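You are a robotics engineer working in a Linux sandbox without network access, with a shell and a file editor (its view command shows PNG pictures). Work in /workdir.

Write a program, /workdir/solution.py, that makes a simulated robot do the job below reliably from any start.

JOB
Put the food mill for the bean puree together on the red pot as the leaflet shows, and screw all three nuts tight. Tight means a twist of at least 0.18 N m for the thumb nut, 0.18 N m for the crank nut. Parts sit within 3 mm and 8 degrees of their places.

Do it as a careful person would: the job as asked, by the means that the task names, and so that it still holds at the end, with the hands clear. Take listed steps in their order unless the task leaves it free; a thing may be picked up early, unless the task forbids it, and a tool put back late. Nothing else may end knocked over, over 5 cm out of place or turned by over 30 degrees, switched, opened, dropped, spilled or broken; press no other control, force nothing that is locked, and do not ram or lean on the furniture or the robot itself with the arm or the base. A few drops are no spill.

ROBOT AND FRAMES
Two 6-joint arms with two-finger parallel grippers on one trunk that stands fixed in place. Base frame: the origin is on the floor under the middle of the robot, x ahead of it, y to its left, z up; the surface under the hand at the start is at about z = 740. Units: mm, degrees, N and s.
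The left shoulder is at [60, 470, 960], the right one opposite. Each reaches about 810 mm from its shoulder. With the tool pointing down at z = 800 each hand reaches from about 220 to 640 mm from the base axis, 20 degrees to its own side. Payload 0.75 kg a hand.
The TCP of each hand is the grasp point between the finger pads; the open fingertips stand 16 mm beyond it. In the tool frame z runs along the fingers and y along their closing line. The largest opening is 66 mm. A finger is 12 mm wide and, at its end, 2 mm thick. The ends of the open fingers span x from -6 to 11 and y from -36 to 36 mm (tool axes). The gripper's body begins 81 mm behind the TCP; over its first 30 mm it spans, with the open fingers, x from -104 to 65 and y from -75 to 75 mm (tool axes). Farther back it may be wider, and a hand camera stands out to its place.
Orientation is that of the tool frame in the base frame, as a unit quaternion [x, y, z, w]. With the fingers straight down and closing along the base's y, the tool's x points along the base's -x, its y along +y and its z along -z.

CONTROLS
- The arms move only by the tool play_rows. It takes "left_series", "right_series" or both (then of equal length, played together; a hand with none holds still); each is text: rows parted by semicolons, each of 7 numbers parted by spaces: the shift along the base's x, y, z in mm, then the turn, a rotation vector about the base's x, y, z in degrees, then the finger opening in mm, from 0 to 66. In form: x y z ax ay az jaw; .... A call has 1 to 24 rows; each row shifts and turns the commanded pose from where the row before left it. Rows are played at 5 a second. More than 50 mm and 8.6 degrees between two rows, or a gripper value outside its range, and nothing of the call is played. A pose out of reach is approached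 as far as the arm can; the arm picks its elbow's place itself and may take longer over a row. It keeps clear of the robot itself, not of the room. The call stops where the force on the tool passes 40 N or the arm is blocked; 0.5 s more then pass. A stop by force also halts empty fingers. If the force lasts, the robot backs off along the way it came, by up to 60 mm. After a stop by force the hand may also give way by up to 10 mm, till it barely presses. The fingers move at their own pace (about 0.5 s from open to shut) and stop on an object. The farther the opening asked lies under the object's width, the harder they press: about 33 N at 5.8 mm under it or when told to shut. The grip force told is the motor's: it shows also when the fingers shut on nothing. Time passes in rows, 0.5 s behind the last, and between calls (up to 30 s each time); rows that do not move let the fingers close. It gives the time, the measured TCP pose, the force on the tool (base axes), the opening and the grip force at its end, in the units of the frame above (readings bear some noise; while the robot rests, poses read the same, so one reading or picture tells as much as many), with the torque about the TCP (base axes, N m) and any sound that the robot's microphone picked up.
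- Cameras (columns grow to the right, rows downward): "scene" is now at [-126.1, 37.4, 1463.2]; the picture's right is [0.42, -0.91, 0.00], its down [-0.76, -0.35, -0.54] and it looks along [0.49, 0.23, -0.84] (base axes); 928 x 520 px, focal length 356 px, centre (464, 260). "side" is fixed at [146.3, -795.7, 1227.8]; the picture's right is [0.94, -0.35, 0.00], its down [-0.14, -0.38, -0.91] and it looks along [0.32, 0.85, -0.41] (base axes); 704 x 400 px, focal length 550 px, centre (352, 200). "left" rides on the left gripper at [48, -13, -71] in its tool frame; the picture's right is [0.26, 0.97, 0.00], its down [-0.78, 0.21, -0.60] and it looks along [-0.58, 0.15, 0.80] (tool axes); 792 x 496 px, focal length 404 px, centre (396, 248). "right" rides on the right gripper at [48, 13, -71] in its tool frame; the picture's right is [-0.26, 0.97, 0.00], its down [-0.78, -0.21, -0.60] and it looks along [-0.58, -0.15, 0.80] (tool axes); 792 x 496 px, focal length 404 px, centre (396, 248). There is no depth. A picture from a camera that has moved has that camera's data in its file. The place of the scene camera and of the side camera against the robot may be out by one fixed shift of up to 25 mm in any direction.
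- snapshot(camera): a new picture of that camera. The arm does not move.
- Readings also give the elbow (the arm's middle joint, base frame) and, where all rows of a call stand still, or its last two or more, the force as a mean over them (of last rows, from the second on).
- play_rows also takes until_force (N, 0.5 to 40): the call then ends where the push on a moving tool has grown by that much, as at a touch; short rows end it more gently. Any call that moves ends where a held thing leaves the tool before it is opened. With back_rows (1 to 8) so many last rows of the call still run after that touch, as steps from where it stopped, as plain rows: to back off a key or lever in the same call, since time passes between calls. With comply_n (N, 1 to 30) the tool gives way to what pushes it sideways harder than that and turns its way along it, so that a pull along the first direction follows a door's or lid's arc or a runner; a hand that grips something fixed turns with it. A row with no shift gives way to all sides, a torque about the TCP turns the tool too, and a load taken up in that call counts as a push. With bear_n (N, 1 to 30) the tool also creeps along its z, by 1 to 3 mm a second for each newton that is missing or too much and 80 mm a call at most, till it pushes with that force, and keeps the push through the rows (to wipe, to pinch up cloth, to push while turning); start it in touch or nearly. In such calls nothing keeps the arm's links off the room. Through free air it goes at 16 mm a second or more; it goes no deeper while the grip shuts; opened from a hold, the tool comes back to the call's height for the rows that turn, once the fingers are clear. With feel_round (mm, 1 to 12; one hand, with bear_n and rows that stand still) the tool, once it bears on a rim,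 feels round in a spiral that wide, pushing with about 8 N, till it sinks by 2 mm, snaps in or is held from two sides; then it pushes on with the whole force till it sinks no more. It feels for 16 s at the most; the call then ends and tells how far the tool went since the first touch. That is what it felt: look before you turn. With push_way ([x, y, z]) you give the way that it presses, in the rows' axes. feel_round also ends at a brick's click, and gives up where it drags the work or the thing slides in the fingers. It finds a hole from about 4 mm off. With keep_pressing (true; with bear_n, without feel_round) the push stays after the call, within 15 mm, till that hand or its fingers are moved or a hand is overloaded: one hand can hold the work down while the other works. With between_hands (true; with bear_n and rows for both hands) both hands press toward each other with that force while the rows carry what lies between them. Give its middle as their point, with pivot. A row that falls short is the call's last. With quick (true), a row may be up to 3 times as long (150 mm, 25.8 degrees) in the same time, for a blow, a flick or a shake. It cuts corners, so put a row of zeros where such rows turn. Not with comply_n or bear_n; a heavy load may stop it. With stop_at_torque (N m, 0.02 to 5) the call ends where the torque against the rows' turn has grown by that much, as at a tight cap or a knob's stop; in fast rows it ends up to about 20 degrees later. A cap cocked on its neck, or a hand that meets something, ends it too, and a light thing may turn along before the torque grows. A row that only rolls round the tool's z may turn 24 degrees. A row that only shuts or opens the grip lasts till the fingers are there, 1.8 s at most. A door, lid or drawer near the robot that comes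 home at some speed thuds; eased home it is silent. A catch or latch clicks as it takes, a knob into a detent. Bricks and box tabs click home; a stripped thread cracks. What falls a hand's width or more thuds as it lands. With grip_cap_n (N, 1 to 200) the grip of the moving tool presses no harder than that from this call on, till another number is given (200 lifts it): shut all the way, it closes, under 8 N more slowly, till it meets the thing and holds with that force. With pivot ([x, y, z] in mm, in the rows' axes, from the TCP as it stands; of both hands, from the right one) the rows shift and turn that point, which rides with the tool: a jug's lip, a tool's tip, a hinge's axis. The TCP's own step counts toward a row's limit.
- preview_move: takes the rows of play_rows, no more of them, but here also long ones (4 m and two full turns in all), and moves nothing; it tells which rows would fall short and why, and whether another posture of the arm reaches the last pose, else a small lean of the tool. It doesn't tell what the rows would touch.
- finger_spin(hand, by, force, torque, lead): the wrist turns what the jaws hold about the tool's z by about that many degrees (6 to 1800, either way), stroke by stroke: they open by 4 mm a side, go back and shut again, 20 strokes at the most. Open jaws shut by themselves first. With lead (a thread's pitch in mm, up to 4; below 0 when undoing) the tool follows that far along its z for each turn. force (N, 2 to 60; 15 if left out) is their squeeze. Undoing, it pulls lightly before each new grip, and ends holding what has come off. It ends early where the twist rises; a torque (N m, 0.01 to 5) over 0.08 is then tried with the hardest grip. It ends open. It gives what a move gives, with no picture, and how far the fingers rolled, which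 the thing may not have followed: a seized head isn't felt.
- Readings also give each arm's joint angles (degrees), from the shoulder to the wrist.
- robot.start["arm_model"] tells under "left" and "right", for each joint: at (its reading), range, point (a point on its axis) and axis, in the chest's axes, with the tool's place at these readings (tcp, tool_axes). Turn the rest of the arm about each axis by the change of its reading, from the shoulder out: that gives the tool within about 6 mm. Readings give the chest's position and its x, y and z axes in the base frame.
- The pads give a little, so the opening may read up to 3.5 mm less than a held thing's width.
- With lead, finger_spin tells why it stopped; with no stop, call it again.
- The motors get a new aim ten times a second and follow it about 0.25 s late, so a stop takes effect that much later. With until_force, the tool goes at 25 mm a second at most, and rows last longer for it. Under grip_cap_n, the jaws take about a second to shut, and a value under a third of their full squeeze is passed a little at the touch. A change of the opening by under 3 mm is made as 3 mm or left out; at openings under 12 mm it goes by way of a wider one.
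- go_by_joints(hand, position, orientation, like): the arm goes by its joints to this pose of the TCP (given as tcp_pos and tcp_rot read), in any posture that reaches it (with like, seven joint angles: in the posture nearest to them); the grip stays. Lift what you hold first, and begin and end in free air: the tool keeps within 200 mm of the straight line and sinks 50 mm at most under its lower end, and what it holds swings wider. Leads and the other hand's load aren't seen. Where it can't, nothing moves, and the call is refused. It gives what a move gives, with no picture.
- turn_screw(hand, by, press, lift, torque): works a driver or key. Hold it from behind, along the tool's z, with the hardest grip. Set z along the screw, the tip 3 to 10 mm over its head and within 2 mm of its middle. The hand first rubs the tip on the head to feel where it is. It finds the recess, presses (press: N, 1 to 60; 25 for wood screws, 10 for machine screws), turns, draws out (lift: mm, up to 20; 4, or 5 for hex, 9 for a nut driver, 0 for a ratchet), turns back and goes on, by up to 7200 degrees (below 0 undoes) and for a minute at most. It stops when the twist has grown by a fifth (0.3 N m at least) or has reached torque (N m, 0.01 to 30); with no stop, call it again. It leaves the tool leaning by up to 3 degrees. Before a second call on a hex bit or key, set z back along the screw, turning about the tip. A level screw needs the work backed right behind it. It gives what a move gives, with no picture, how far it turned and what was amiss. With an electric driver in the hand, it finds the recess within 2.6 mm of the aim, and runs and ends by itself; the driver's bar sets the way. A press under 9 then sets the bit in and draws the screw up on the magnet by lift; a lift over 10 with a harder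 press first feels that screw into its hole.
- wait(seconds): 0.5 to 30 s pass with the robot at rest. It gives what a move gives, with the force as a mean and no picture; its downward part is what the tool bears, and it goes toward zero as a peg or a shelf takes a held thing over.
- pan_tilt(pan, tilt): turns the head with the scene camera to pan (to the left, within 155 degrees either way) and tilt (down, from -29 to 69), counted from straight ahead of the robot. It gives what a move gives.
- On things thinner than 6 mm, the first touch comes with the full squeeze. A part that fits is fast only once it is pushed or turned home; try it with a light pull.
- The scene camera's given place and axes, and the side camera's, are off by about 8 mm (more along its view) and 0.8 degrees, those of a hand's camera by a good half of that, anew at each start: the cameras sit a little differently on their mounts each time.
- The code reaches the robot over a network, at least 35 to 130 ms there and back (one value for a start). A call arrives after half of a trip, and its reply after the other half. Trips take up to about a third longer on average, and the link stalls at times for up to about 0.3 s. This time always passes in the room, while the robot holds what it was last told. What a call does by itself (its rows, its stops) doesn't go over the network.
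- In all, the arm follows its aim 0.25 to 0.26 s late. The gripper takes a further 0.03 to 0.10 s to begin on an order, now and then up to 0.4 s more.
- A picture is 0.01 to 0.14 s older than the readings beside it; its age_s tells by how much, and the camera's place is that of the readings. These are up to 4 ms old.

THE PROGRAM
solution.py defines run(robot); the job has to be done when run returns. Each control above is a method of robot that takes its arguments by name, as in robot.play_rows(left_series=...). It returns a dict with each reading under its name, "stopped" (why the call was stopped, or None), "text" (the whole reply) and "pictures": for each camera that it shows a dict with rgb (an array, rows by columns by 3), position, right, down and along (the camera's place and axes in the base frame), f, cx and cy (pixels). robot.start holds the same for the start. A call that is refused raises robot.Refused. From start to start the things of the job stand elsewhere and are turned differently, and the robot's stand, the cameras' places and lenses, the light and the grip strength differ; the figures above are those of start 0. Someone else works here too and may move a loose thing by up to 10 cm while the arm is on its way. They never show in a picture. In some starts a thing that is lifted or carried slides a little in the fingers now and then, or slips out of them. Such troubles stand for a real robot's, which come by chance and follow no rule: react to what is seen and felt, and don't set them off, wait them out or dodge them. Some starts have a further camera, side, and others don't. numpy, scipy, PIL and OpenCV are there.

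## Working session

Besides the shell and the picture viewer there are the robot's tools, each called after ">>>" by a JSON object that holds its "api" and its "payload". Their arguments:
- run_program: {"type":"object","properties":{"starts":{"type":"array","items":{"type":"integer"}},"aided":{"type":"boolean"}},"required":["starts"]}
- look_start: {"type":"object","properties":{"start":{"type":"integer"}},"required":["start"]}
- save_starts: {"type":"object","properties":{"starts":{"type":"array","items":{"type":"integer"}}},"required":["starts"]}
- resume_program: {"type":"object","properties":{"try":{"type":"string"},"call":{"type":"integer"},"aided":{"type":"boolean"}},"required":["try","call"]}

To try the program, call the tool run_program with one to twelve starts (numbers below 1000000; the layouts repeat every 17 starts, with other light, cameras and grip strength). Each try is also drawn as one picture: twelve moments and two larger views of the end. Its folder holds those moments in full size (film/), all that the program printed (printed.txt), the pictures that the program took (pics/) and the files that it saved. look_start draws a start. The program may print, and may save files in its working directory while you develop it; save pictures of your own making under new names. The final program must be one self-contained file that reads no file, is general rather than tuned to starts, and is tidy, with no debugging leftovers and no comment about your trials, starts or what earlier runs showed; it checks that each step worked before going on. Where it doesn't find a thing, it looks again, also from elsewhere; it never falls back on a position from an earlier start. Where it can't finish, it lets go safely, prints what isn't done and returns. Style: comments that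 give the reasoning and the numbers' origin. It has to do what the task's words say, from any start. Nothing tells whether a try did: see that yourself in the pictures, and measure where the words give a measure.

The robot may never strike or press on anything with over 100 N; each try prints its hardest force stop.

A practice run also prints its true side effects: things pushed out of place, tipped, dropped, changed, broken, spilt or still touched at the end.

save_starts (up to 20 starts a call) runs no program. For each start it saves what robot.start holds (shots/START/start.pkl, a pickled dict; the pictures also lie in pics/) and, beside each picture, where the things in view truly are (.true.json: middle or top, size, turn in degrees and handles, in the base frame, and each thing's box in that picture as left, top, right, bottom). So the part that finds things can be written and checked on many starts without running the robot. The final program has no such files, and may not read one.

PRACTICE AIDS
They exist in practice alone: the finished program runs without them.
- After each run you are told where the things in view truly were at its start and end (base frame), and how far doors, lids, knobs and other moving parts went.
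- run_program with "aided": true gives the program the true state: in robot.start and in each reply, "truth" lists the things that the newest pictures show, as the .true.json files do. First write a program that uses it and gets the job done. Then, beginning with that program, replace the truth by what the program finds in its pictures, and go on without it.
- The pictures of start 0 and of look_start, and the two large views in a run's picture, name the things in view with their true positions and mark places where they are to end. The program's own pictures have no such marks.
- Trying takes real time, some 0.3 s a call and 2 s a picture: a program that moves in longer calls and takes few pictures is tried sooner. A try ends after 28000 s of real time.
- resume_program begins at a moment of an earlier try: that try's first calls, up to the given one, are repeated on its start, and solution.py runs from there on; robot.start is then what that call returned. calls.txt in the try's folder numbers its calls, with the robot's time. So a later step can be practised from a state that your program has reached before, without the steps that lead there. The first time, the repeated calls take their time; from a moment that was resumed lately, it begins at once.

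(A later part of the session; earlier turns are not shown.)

View /tmp/m.png

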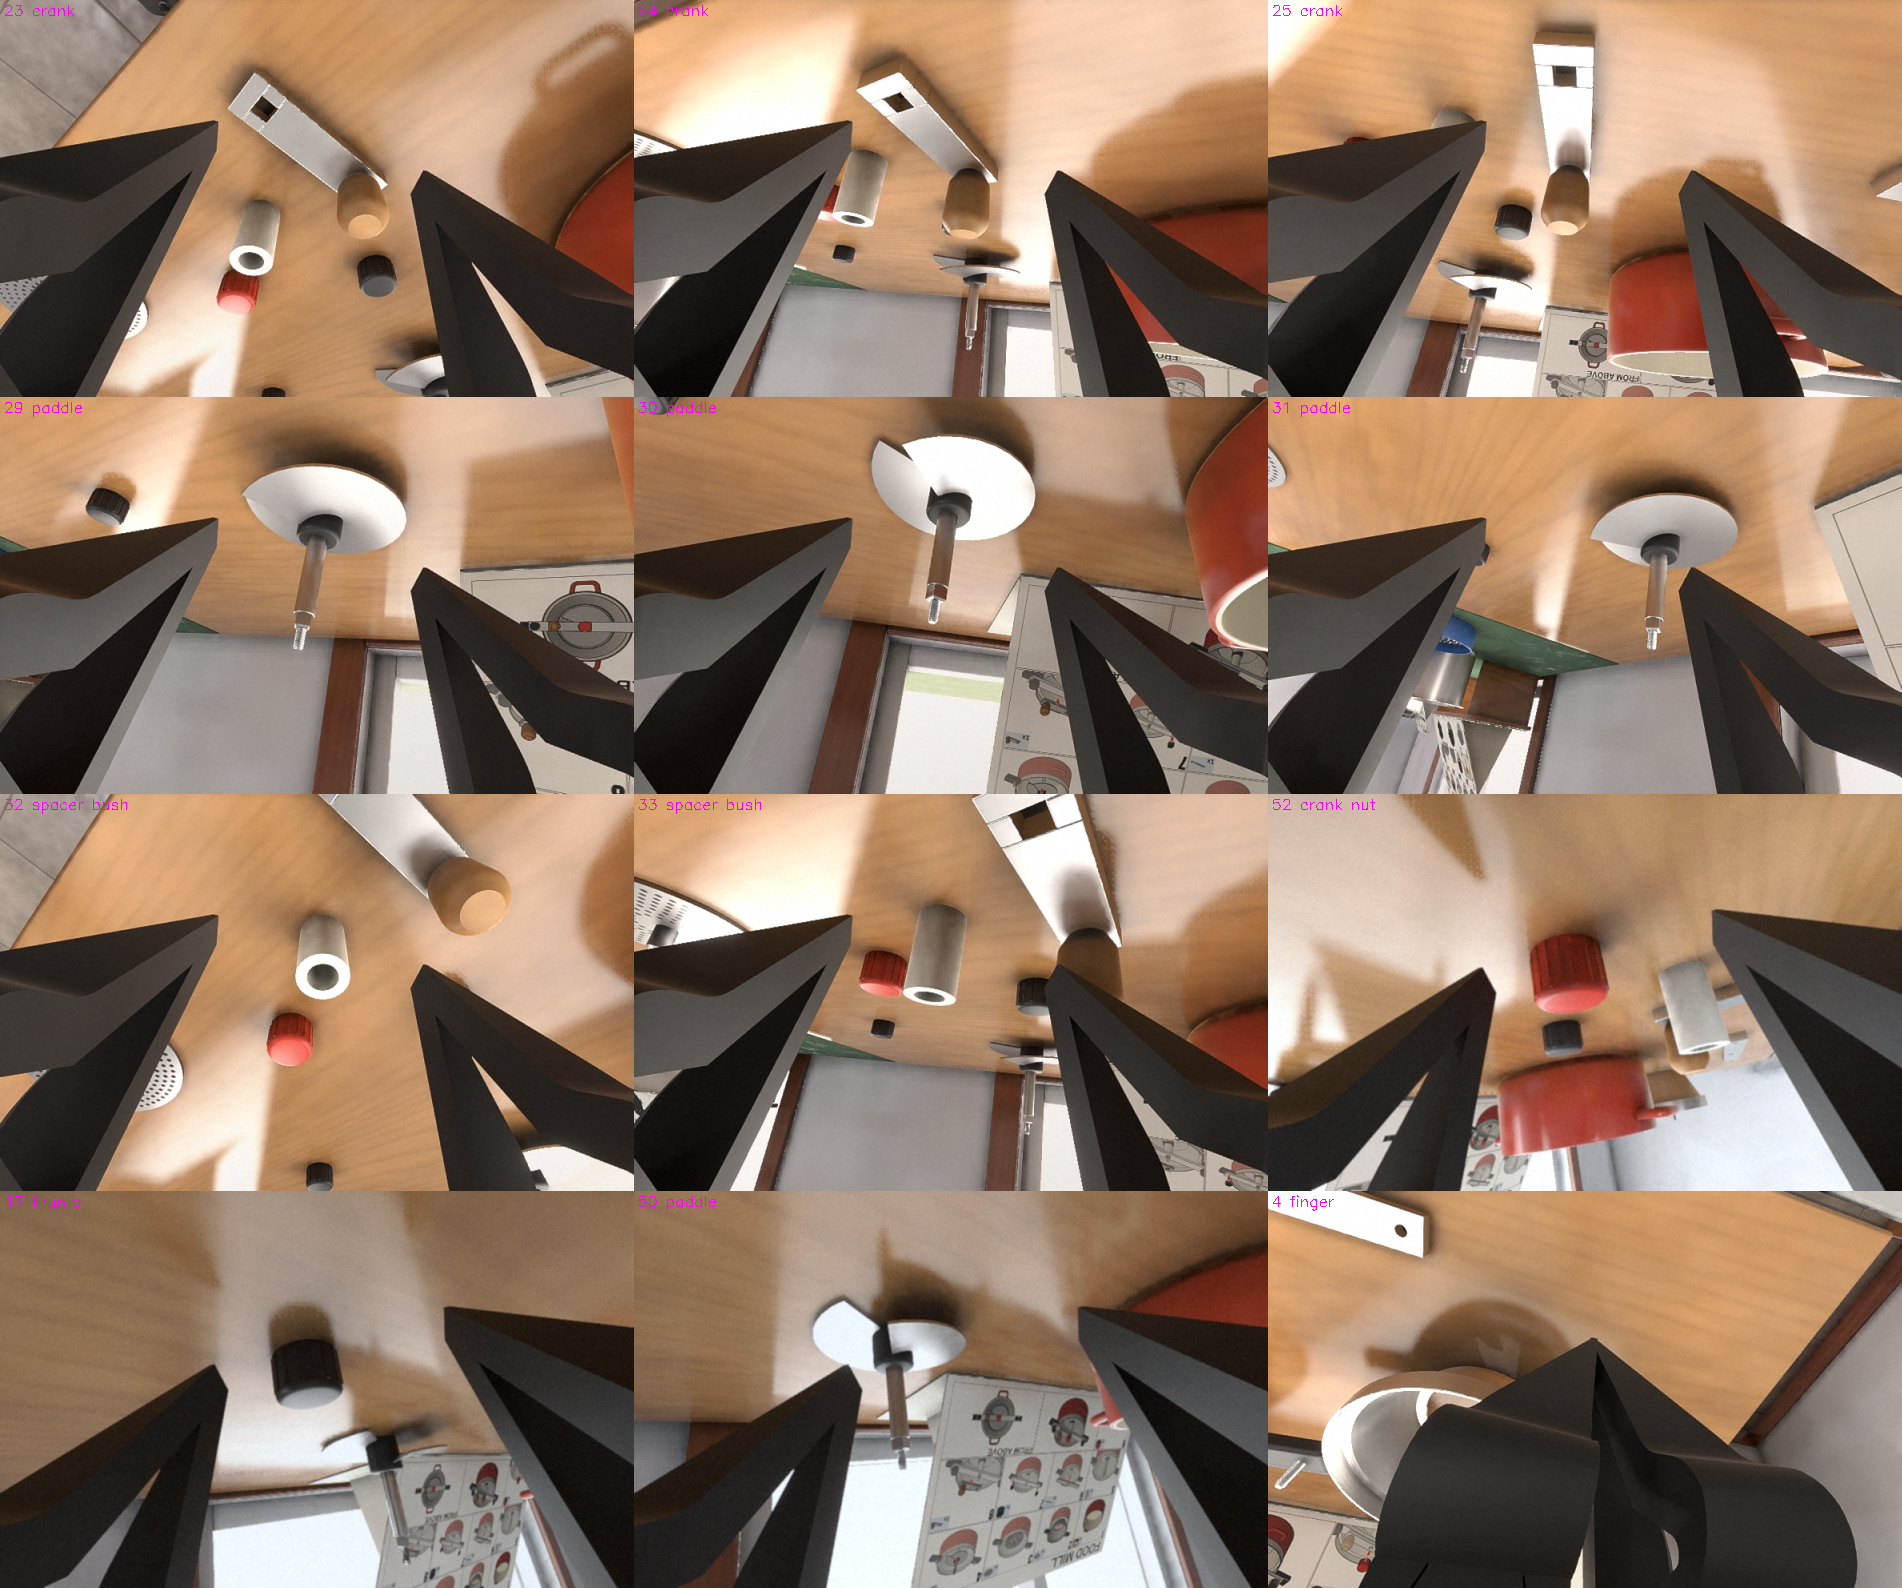

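View /tmp/m2.png

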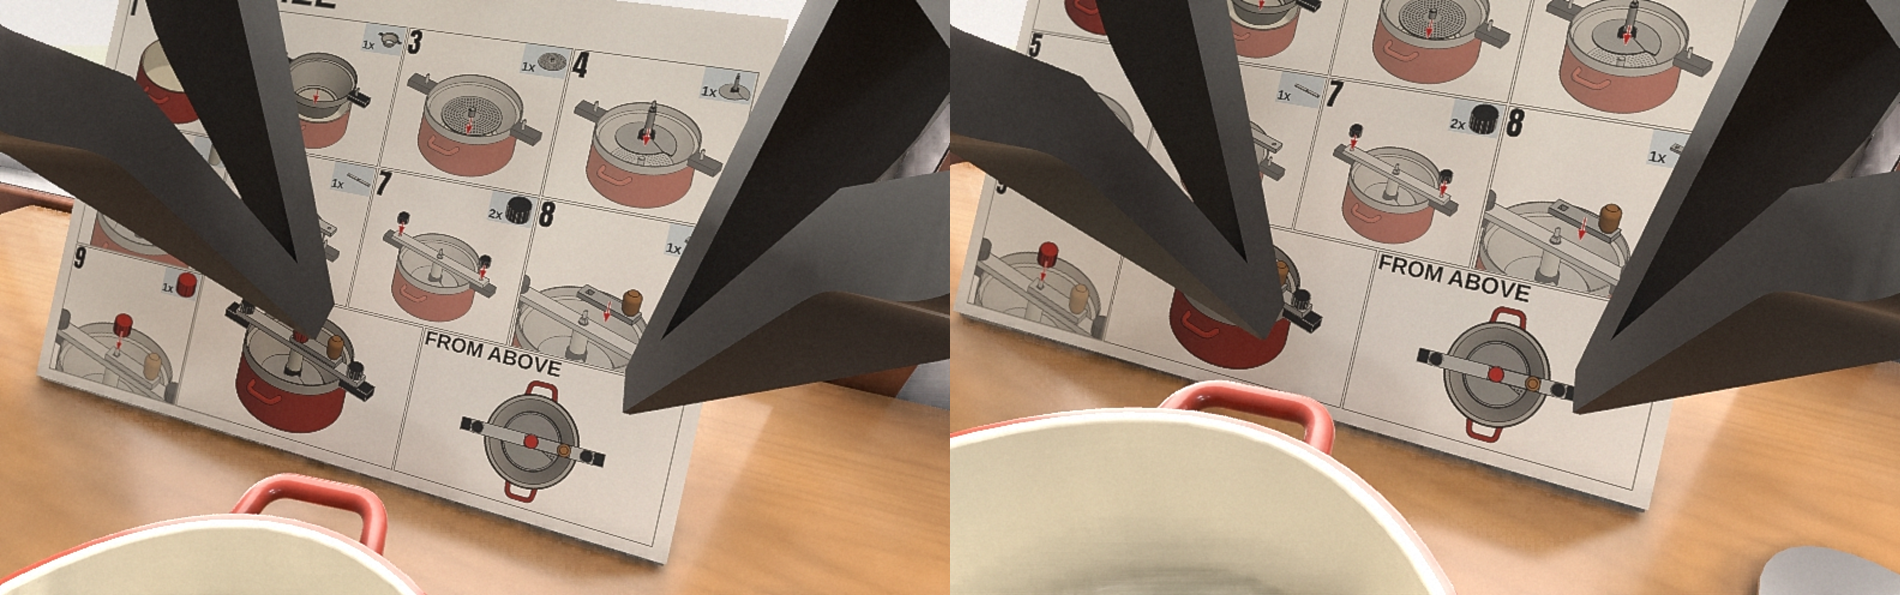

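```bash
cd /workdir; cat > /tmp/a.py <<'E'
import pickle,cv2,numpy as np
L=pickle.load(open('/workdir/runs/007_start14/log.pkl','rb'))
ims=[]
for i in (40,41,42,43):
    print(i,L[i]['rd']['right_gripper_width'])
    im=(255*(L[i]['P']['rgb'][...,::-1]/255.)**0.6).astype(np.uint8); im=cv2.resize(im,None,fx=1.2,fy=1.2,interpolation=cv2.INTER_CUBIC)
    for x in range(0,792,50):
        for y in range(0,496,50):
            cv2.drawMarker(im,(int(x*1.2),int(y*1.2)),(0,255,0),0,5,1)
        cv2.putText(im,str(x),(int(x*1.2),12),0,.4,(255,0,255),1)
    for y in range(50,496,50): cv2.putText(im,str(y),(0,int(y*1.2)),0,.4,(255,0,255),1)
    ims.append(im)
cv2.imwrite('/tmp/m.png',np.vstack([np.hstack(ims[:2]),np.hstack(ims[2:])]))
E
python3 /tmp/a.py
```

```text
40 66.0
41 50.1
42 30.0
43 9.9
```

View /tmp/m.png

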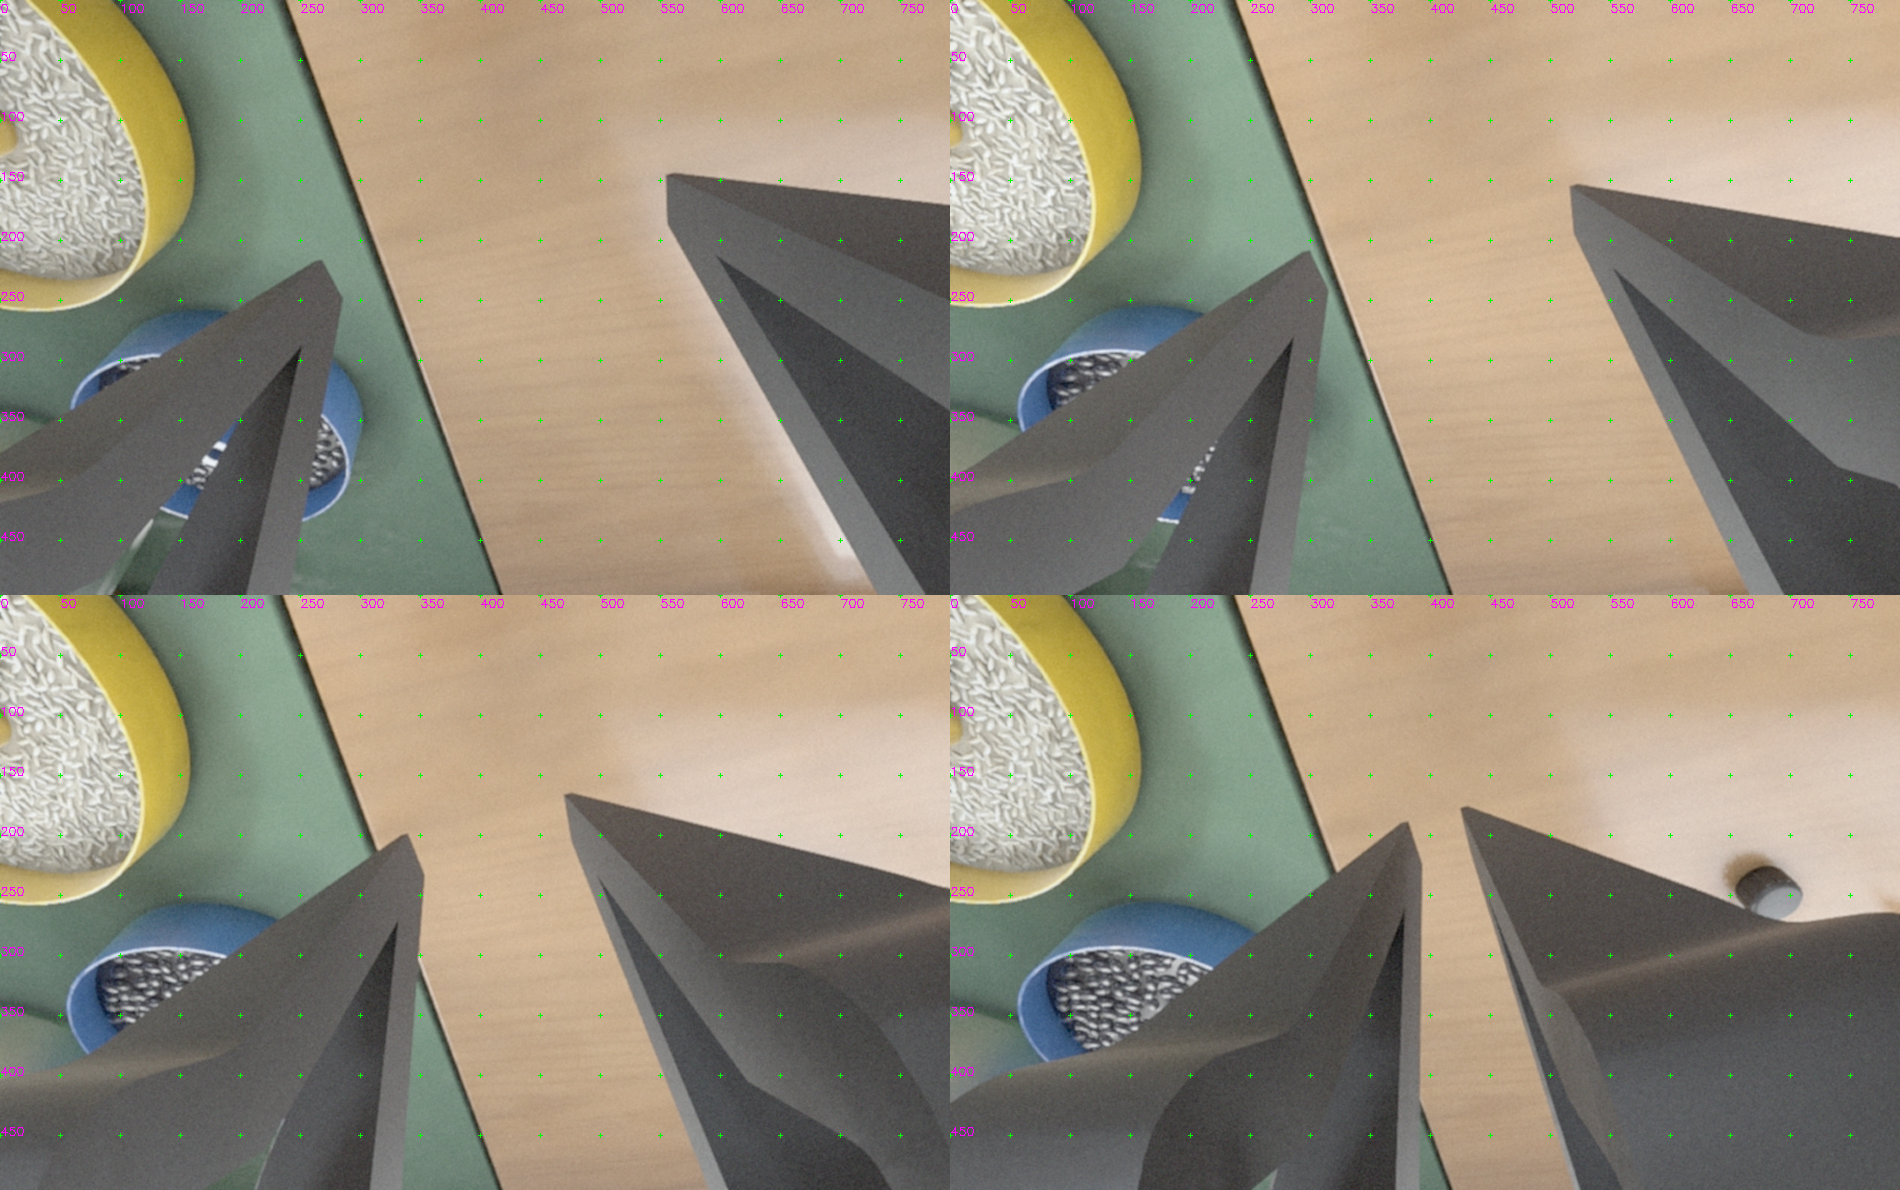

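```bash
cd /workdir; cat > /tmp/a.py <<'E'
import pickle,cv2,numpy as np
from scipy.spatial.transform import Rotation as Rot
np.set_printoptions(suppress=True,precision=2)
L=pickle.load(open('/workdir/runs/007_start14/log.pkl','rb'))
e=L[41];P=e['P'];Rt=Rot.from_quat(e['rd']['right_tcp_rot']).as_matrix()
Rc=Rt.T@np.array([P['right'],P['down'],P['along']]).T; c=Rt.T@(P['position']-e['rd']['right_tcp_pos']); print(c,Rc)
c=np.array([48.68,13.09,-70.74])+[1,-3.4,5.9]; Rc=Rot.from_rotvec([.07,.3,.16],degrees=True).as_matrix()@Rc
ray=lambda u:Rc@np.array([(u[0]-396)/P['f'],(u[1]-248)/P['f'],1])
W=[66,50.1,30,9.9]
D={1:dict(A=[(555,146),(516.7,155),(471,166.7),(426,177)],B=[(557,187),(520,195),(476,204),(433,213)],U=[(792,171),(792,197),(792,244),(660,264)],I=[(729,496),(667,496),(587,496),(507,496)],A2=[(562,144),(523,153),(477,165),(432,176)]),
-1:dict(A=[(268,217),(300,209),(340,199),(381,189)],B=[(285,248),(315,242),(353,234),(393,224)],U=[(0,379),(0,394),(75,382),(90,390)],I=[(240,496),(280,496),(332,496),(390,496)],A2=[(263,218),(294,210),(335,200),(376,190)])}
for s,d in D.items():
    C=[c-[0,s*w/2,0] for w in W]
    for k in ('A','B','A2'):
        M=np.zeros((3,3));b=np.zeros(3)
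        for o,u in zip(C,d[k]):
            r=ray(u);r/=np.linalg.norm(r);Q=np.eye(3)-np.outer(r,r);M+=Q;b+=Q@o
        print(s,k,np.linalg.solve(M,b))
    for k,k0 in (('U','A2'),('I','B')):
        N=np.array([np.cross(ray(a),ray(b_)) for a,b_ in zip(d[k],d[k0])]);N/=np.linalg.norm(N,axis=1)[:,None]
        b=(N*C).sum(1)
        for z in (10,-20,-45):
            print(s,k,z,np.linalg.lstsq(N[:,:2],b-N[:,2]*z,rcond=None)[0])
E
python3 /tmp/a.py
```

```text
[ 49.07  13.24 -70.55] [[-0.26 -0.78 -0.58]
 [ 0.97 -0.2  -0.15]
 [ 0.   -0.6   0.8 ]]
1 A [ 8.67  0.51 17.27]
1 B [-0.3   0.15 15.81]
1 A2 [ 8.85  1.85 16.99]
1 U 10 [10.73  4.01]
1 U -20 [17.14 16.4 ]
1 U -45 [22.49 26.73]
1 I 10 [-2.17  0.59]
1 I -20 [-10.75   2.76]
1 I -45 [-17.9    4.56]
-1 A [ 8.37 -0.03 16.98]
-1 B [-1.23  0.06 16.63]
-1 A2 [ 8.71 -1.11 16.42]
-1 U 10 [ 8.89 -7.16]
-1 U -20 [ 13.01 -26.55]
-1 U -45 [ 16.43 -42.7 ]
-1 I 10 [-3.63 -0.59]
-1 I -20 [-14.78  -3.69]
-1 I -45 [-24.07  -6.28]
```

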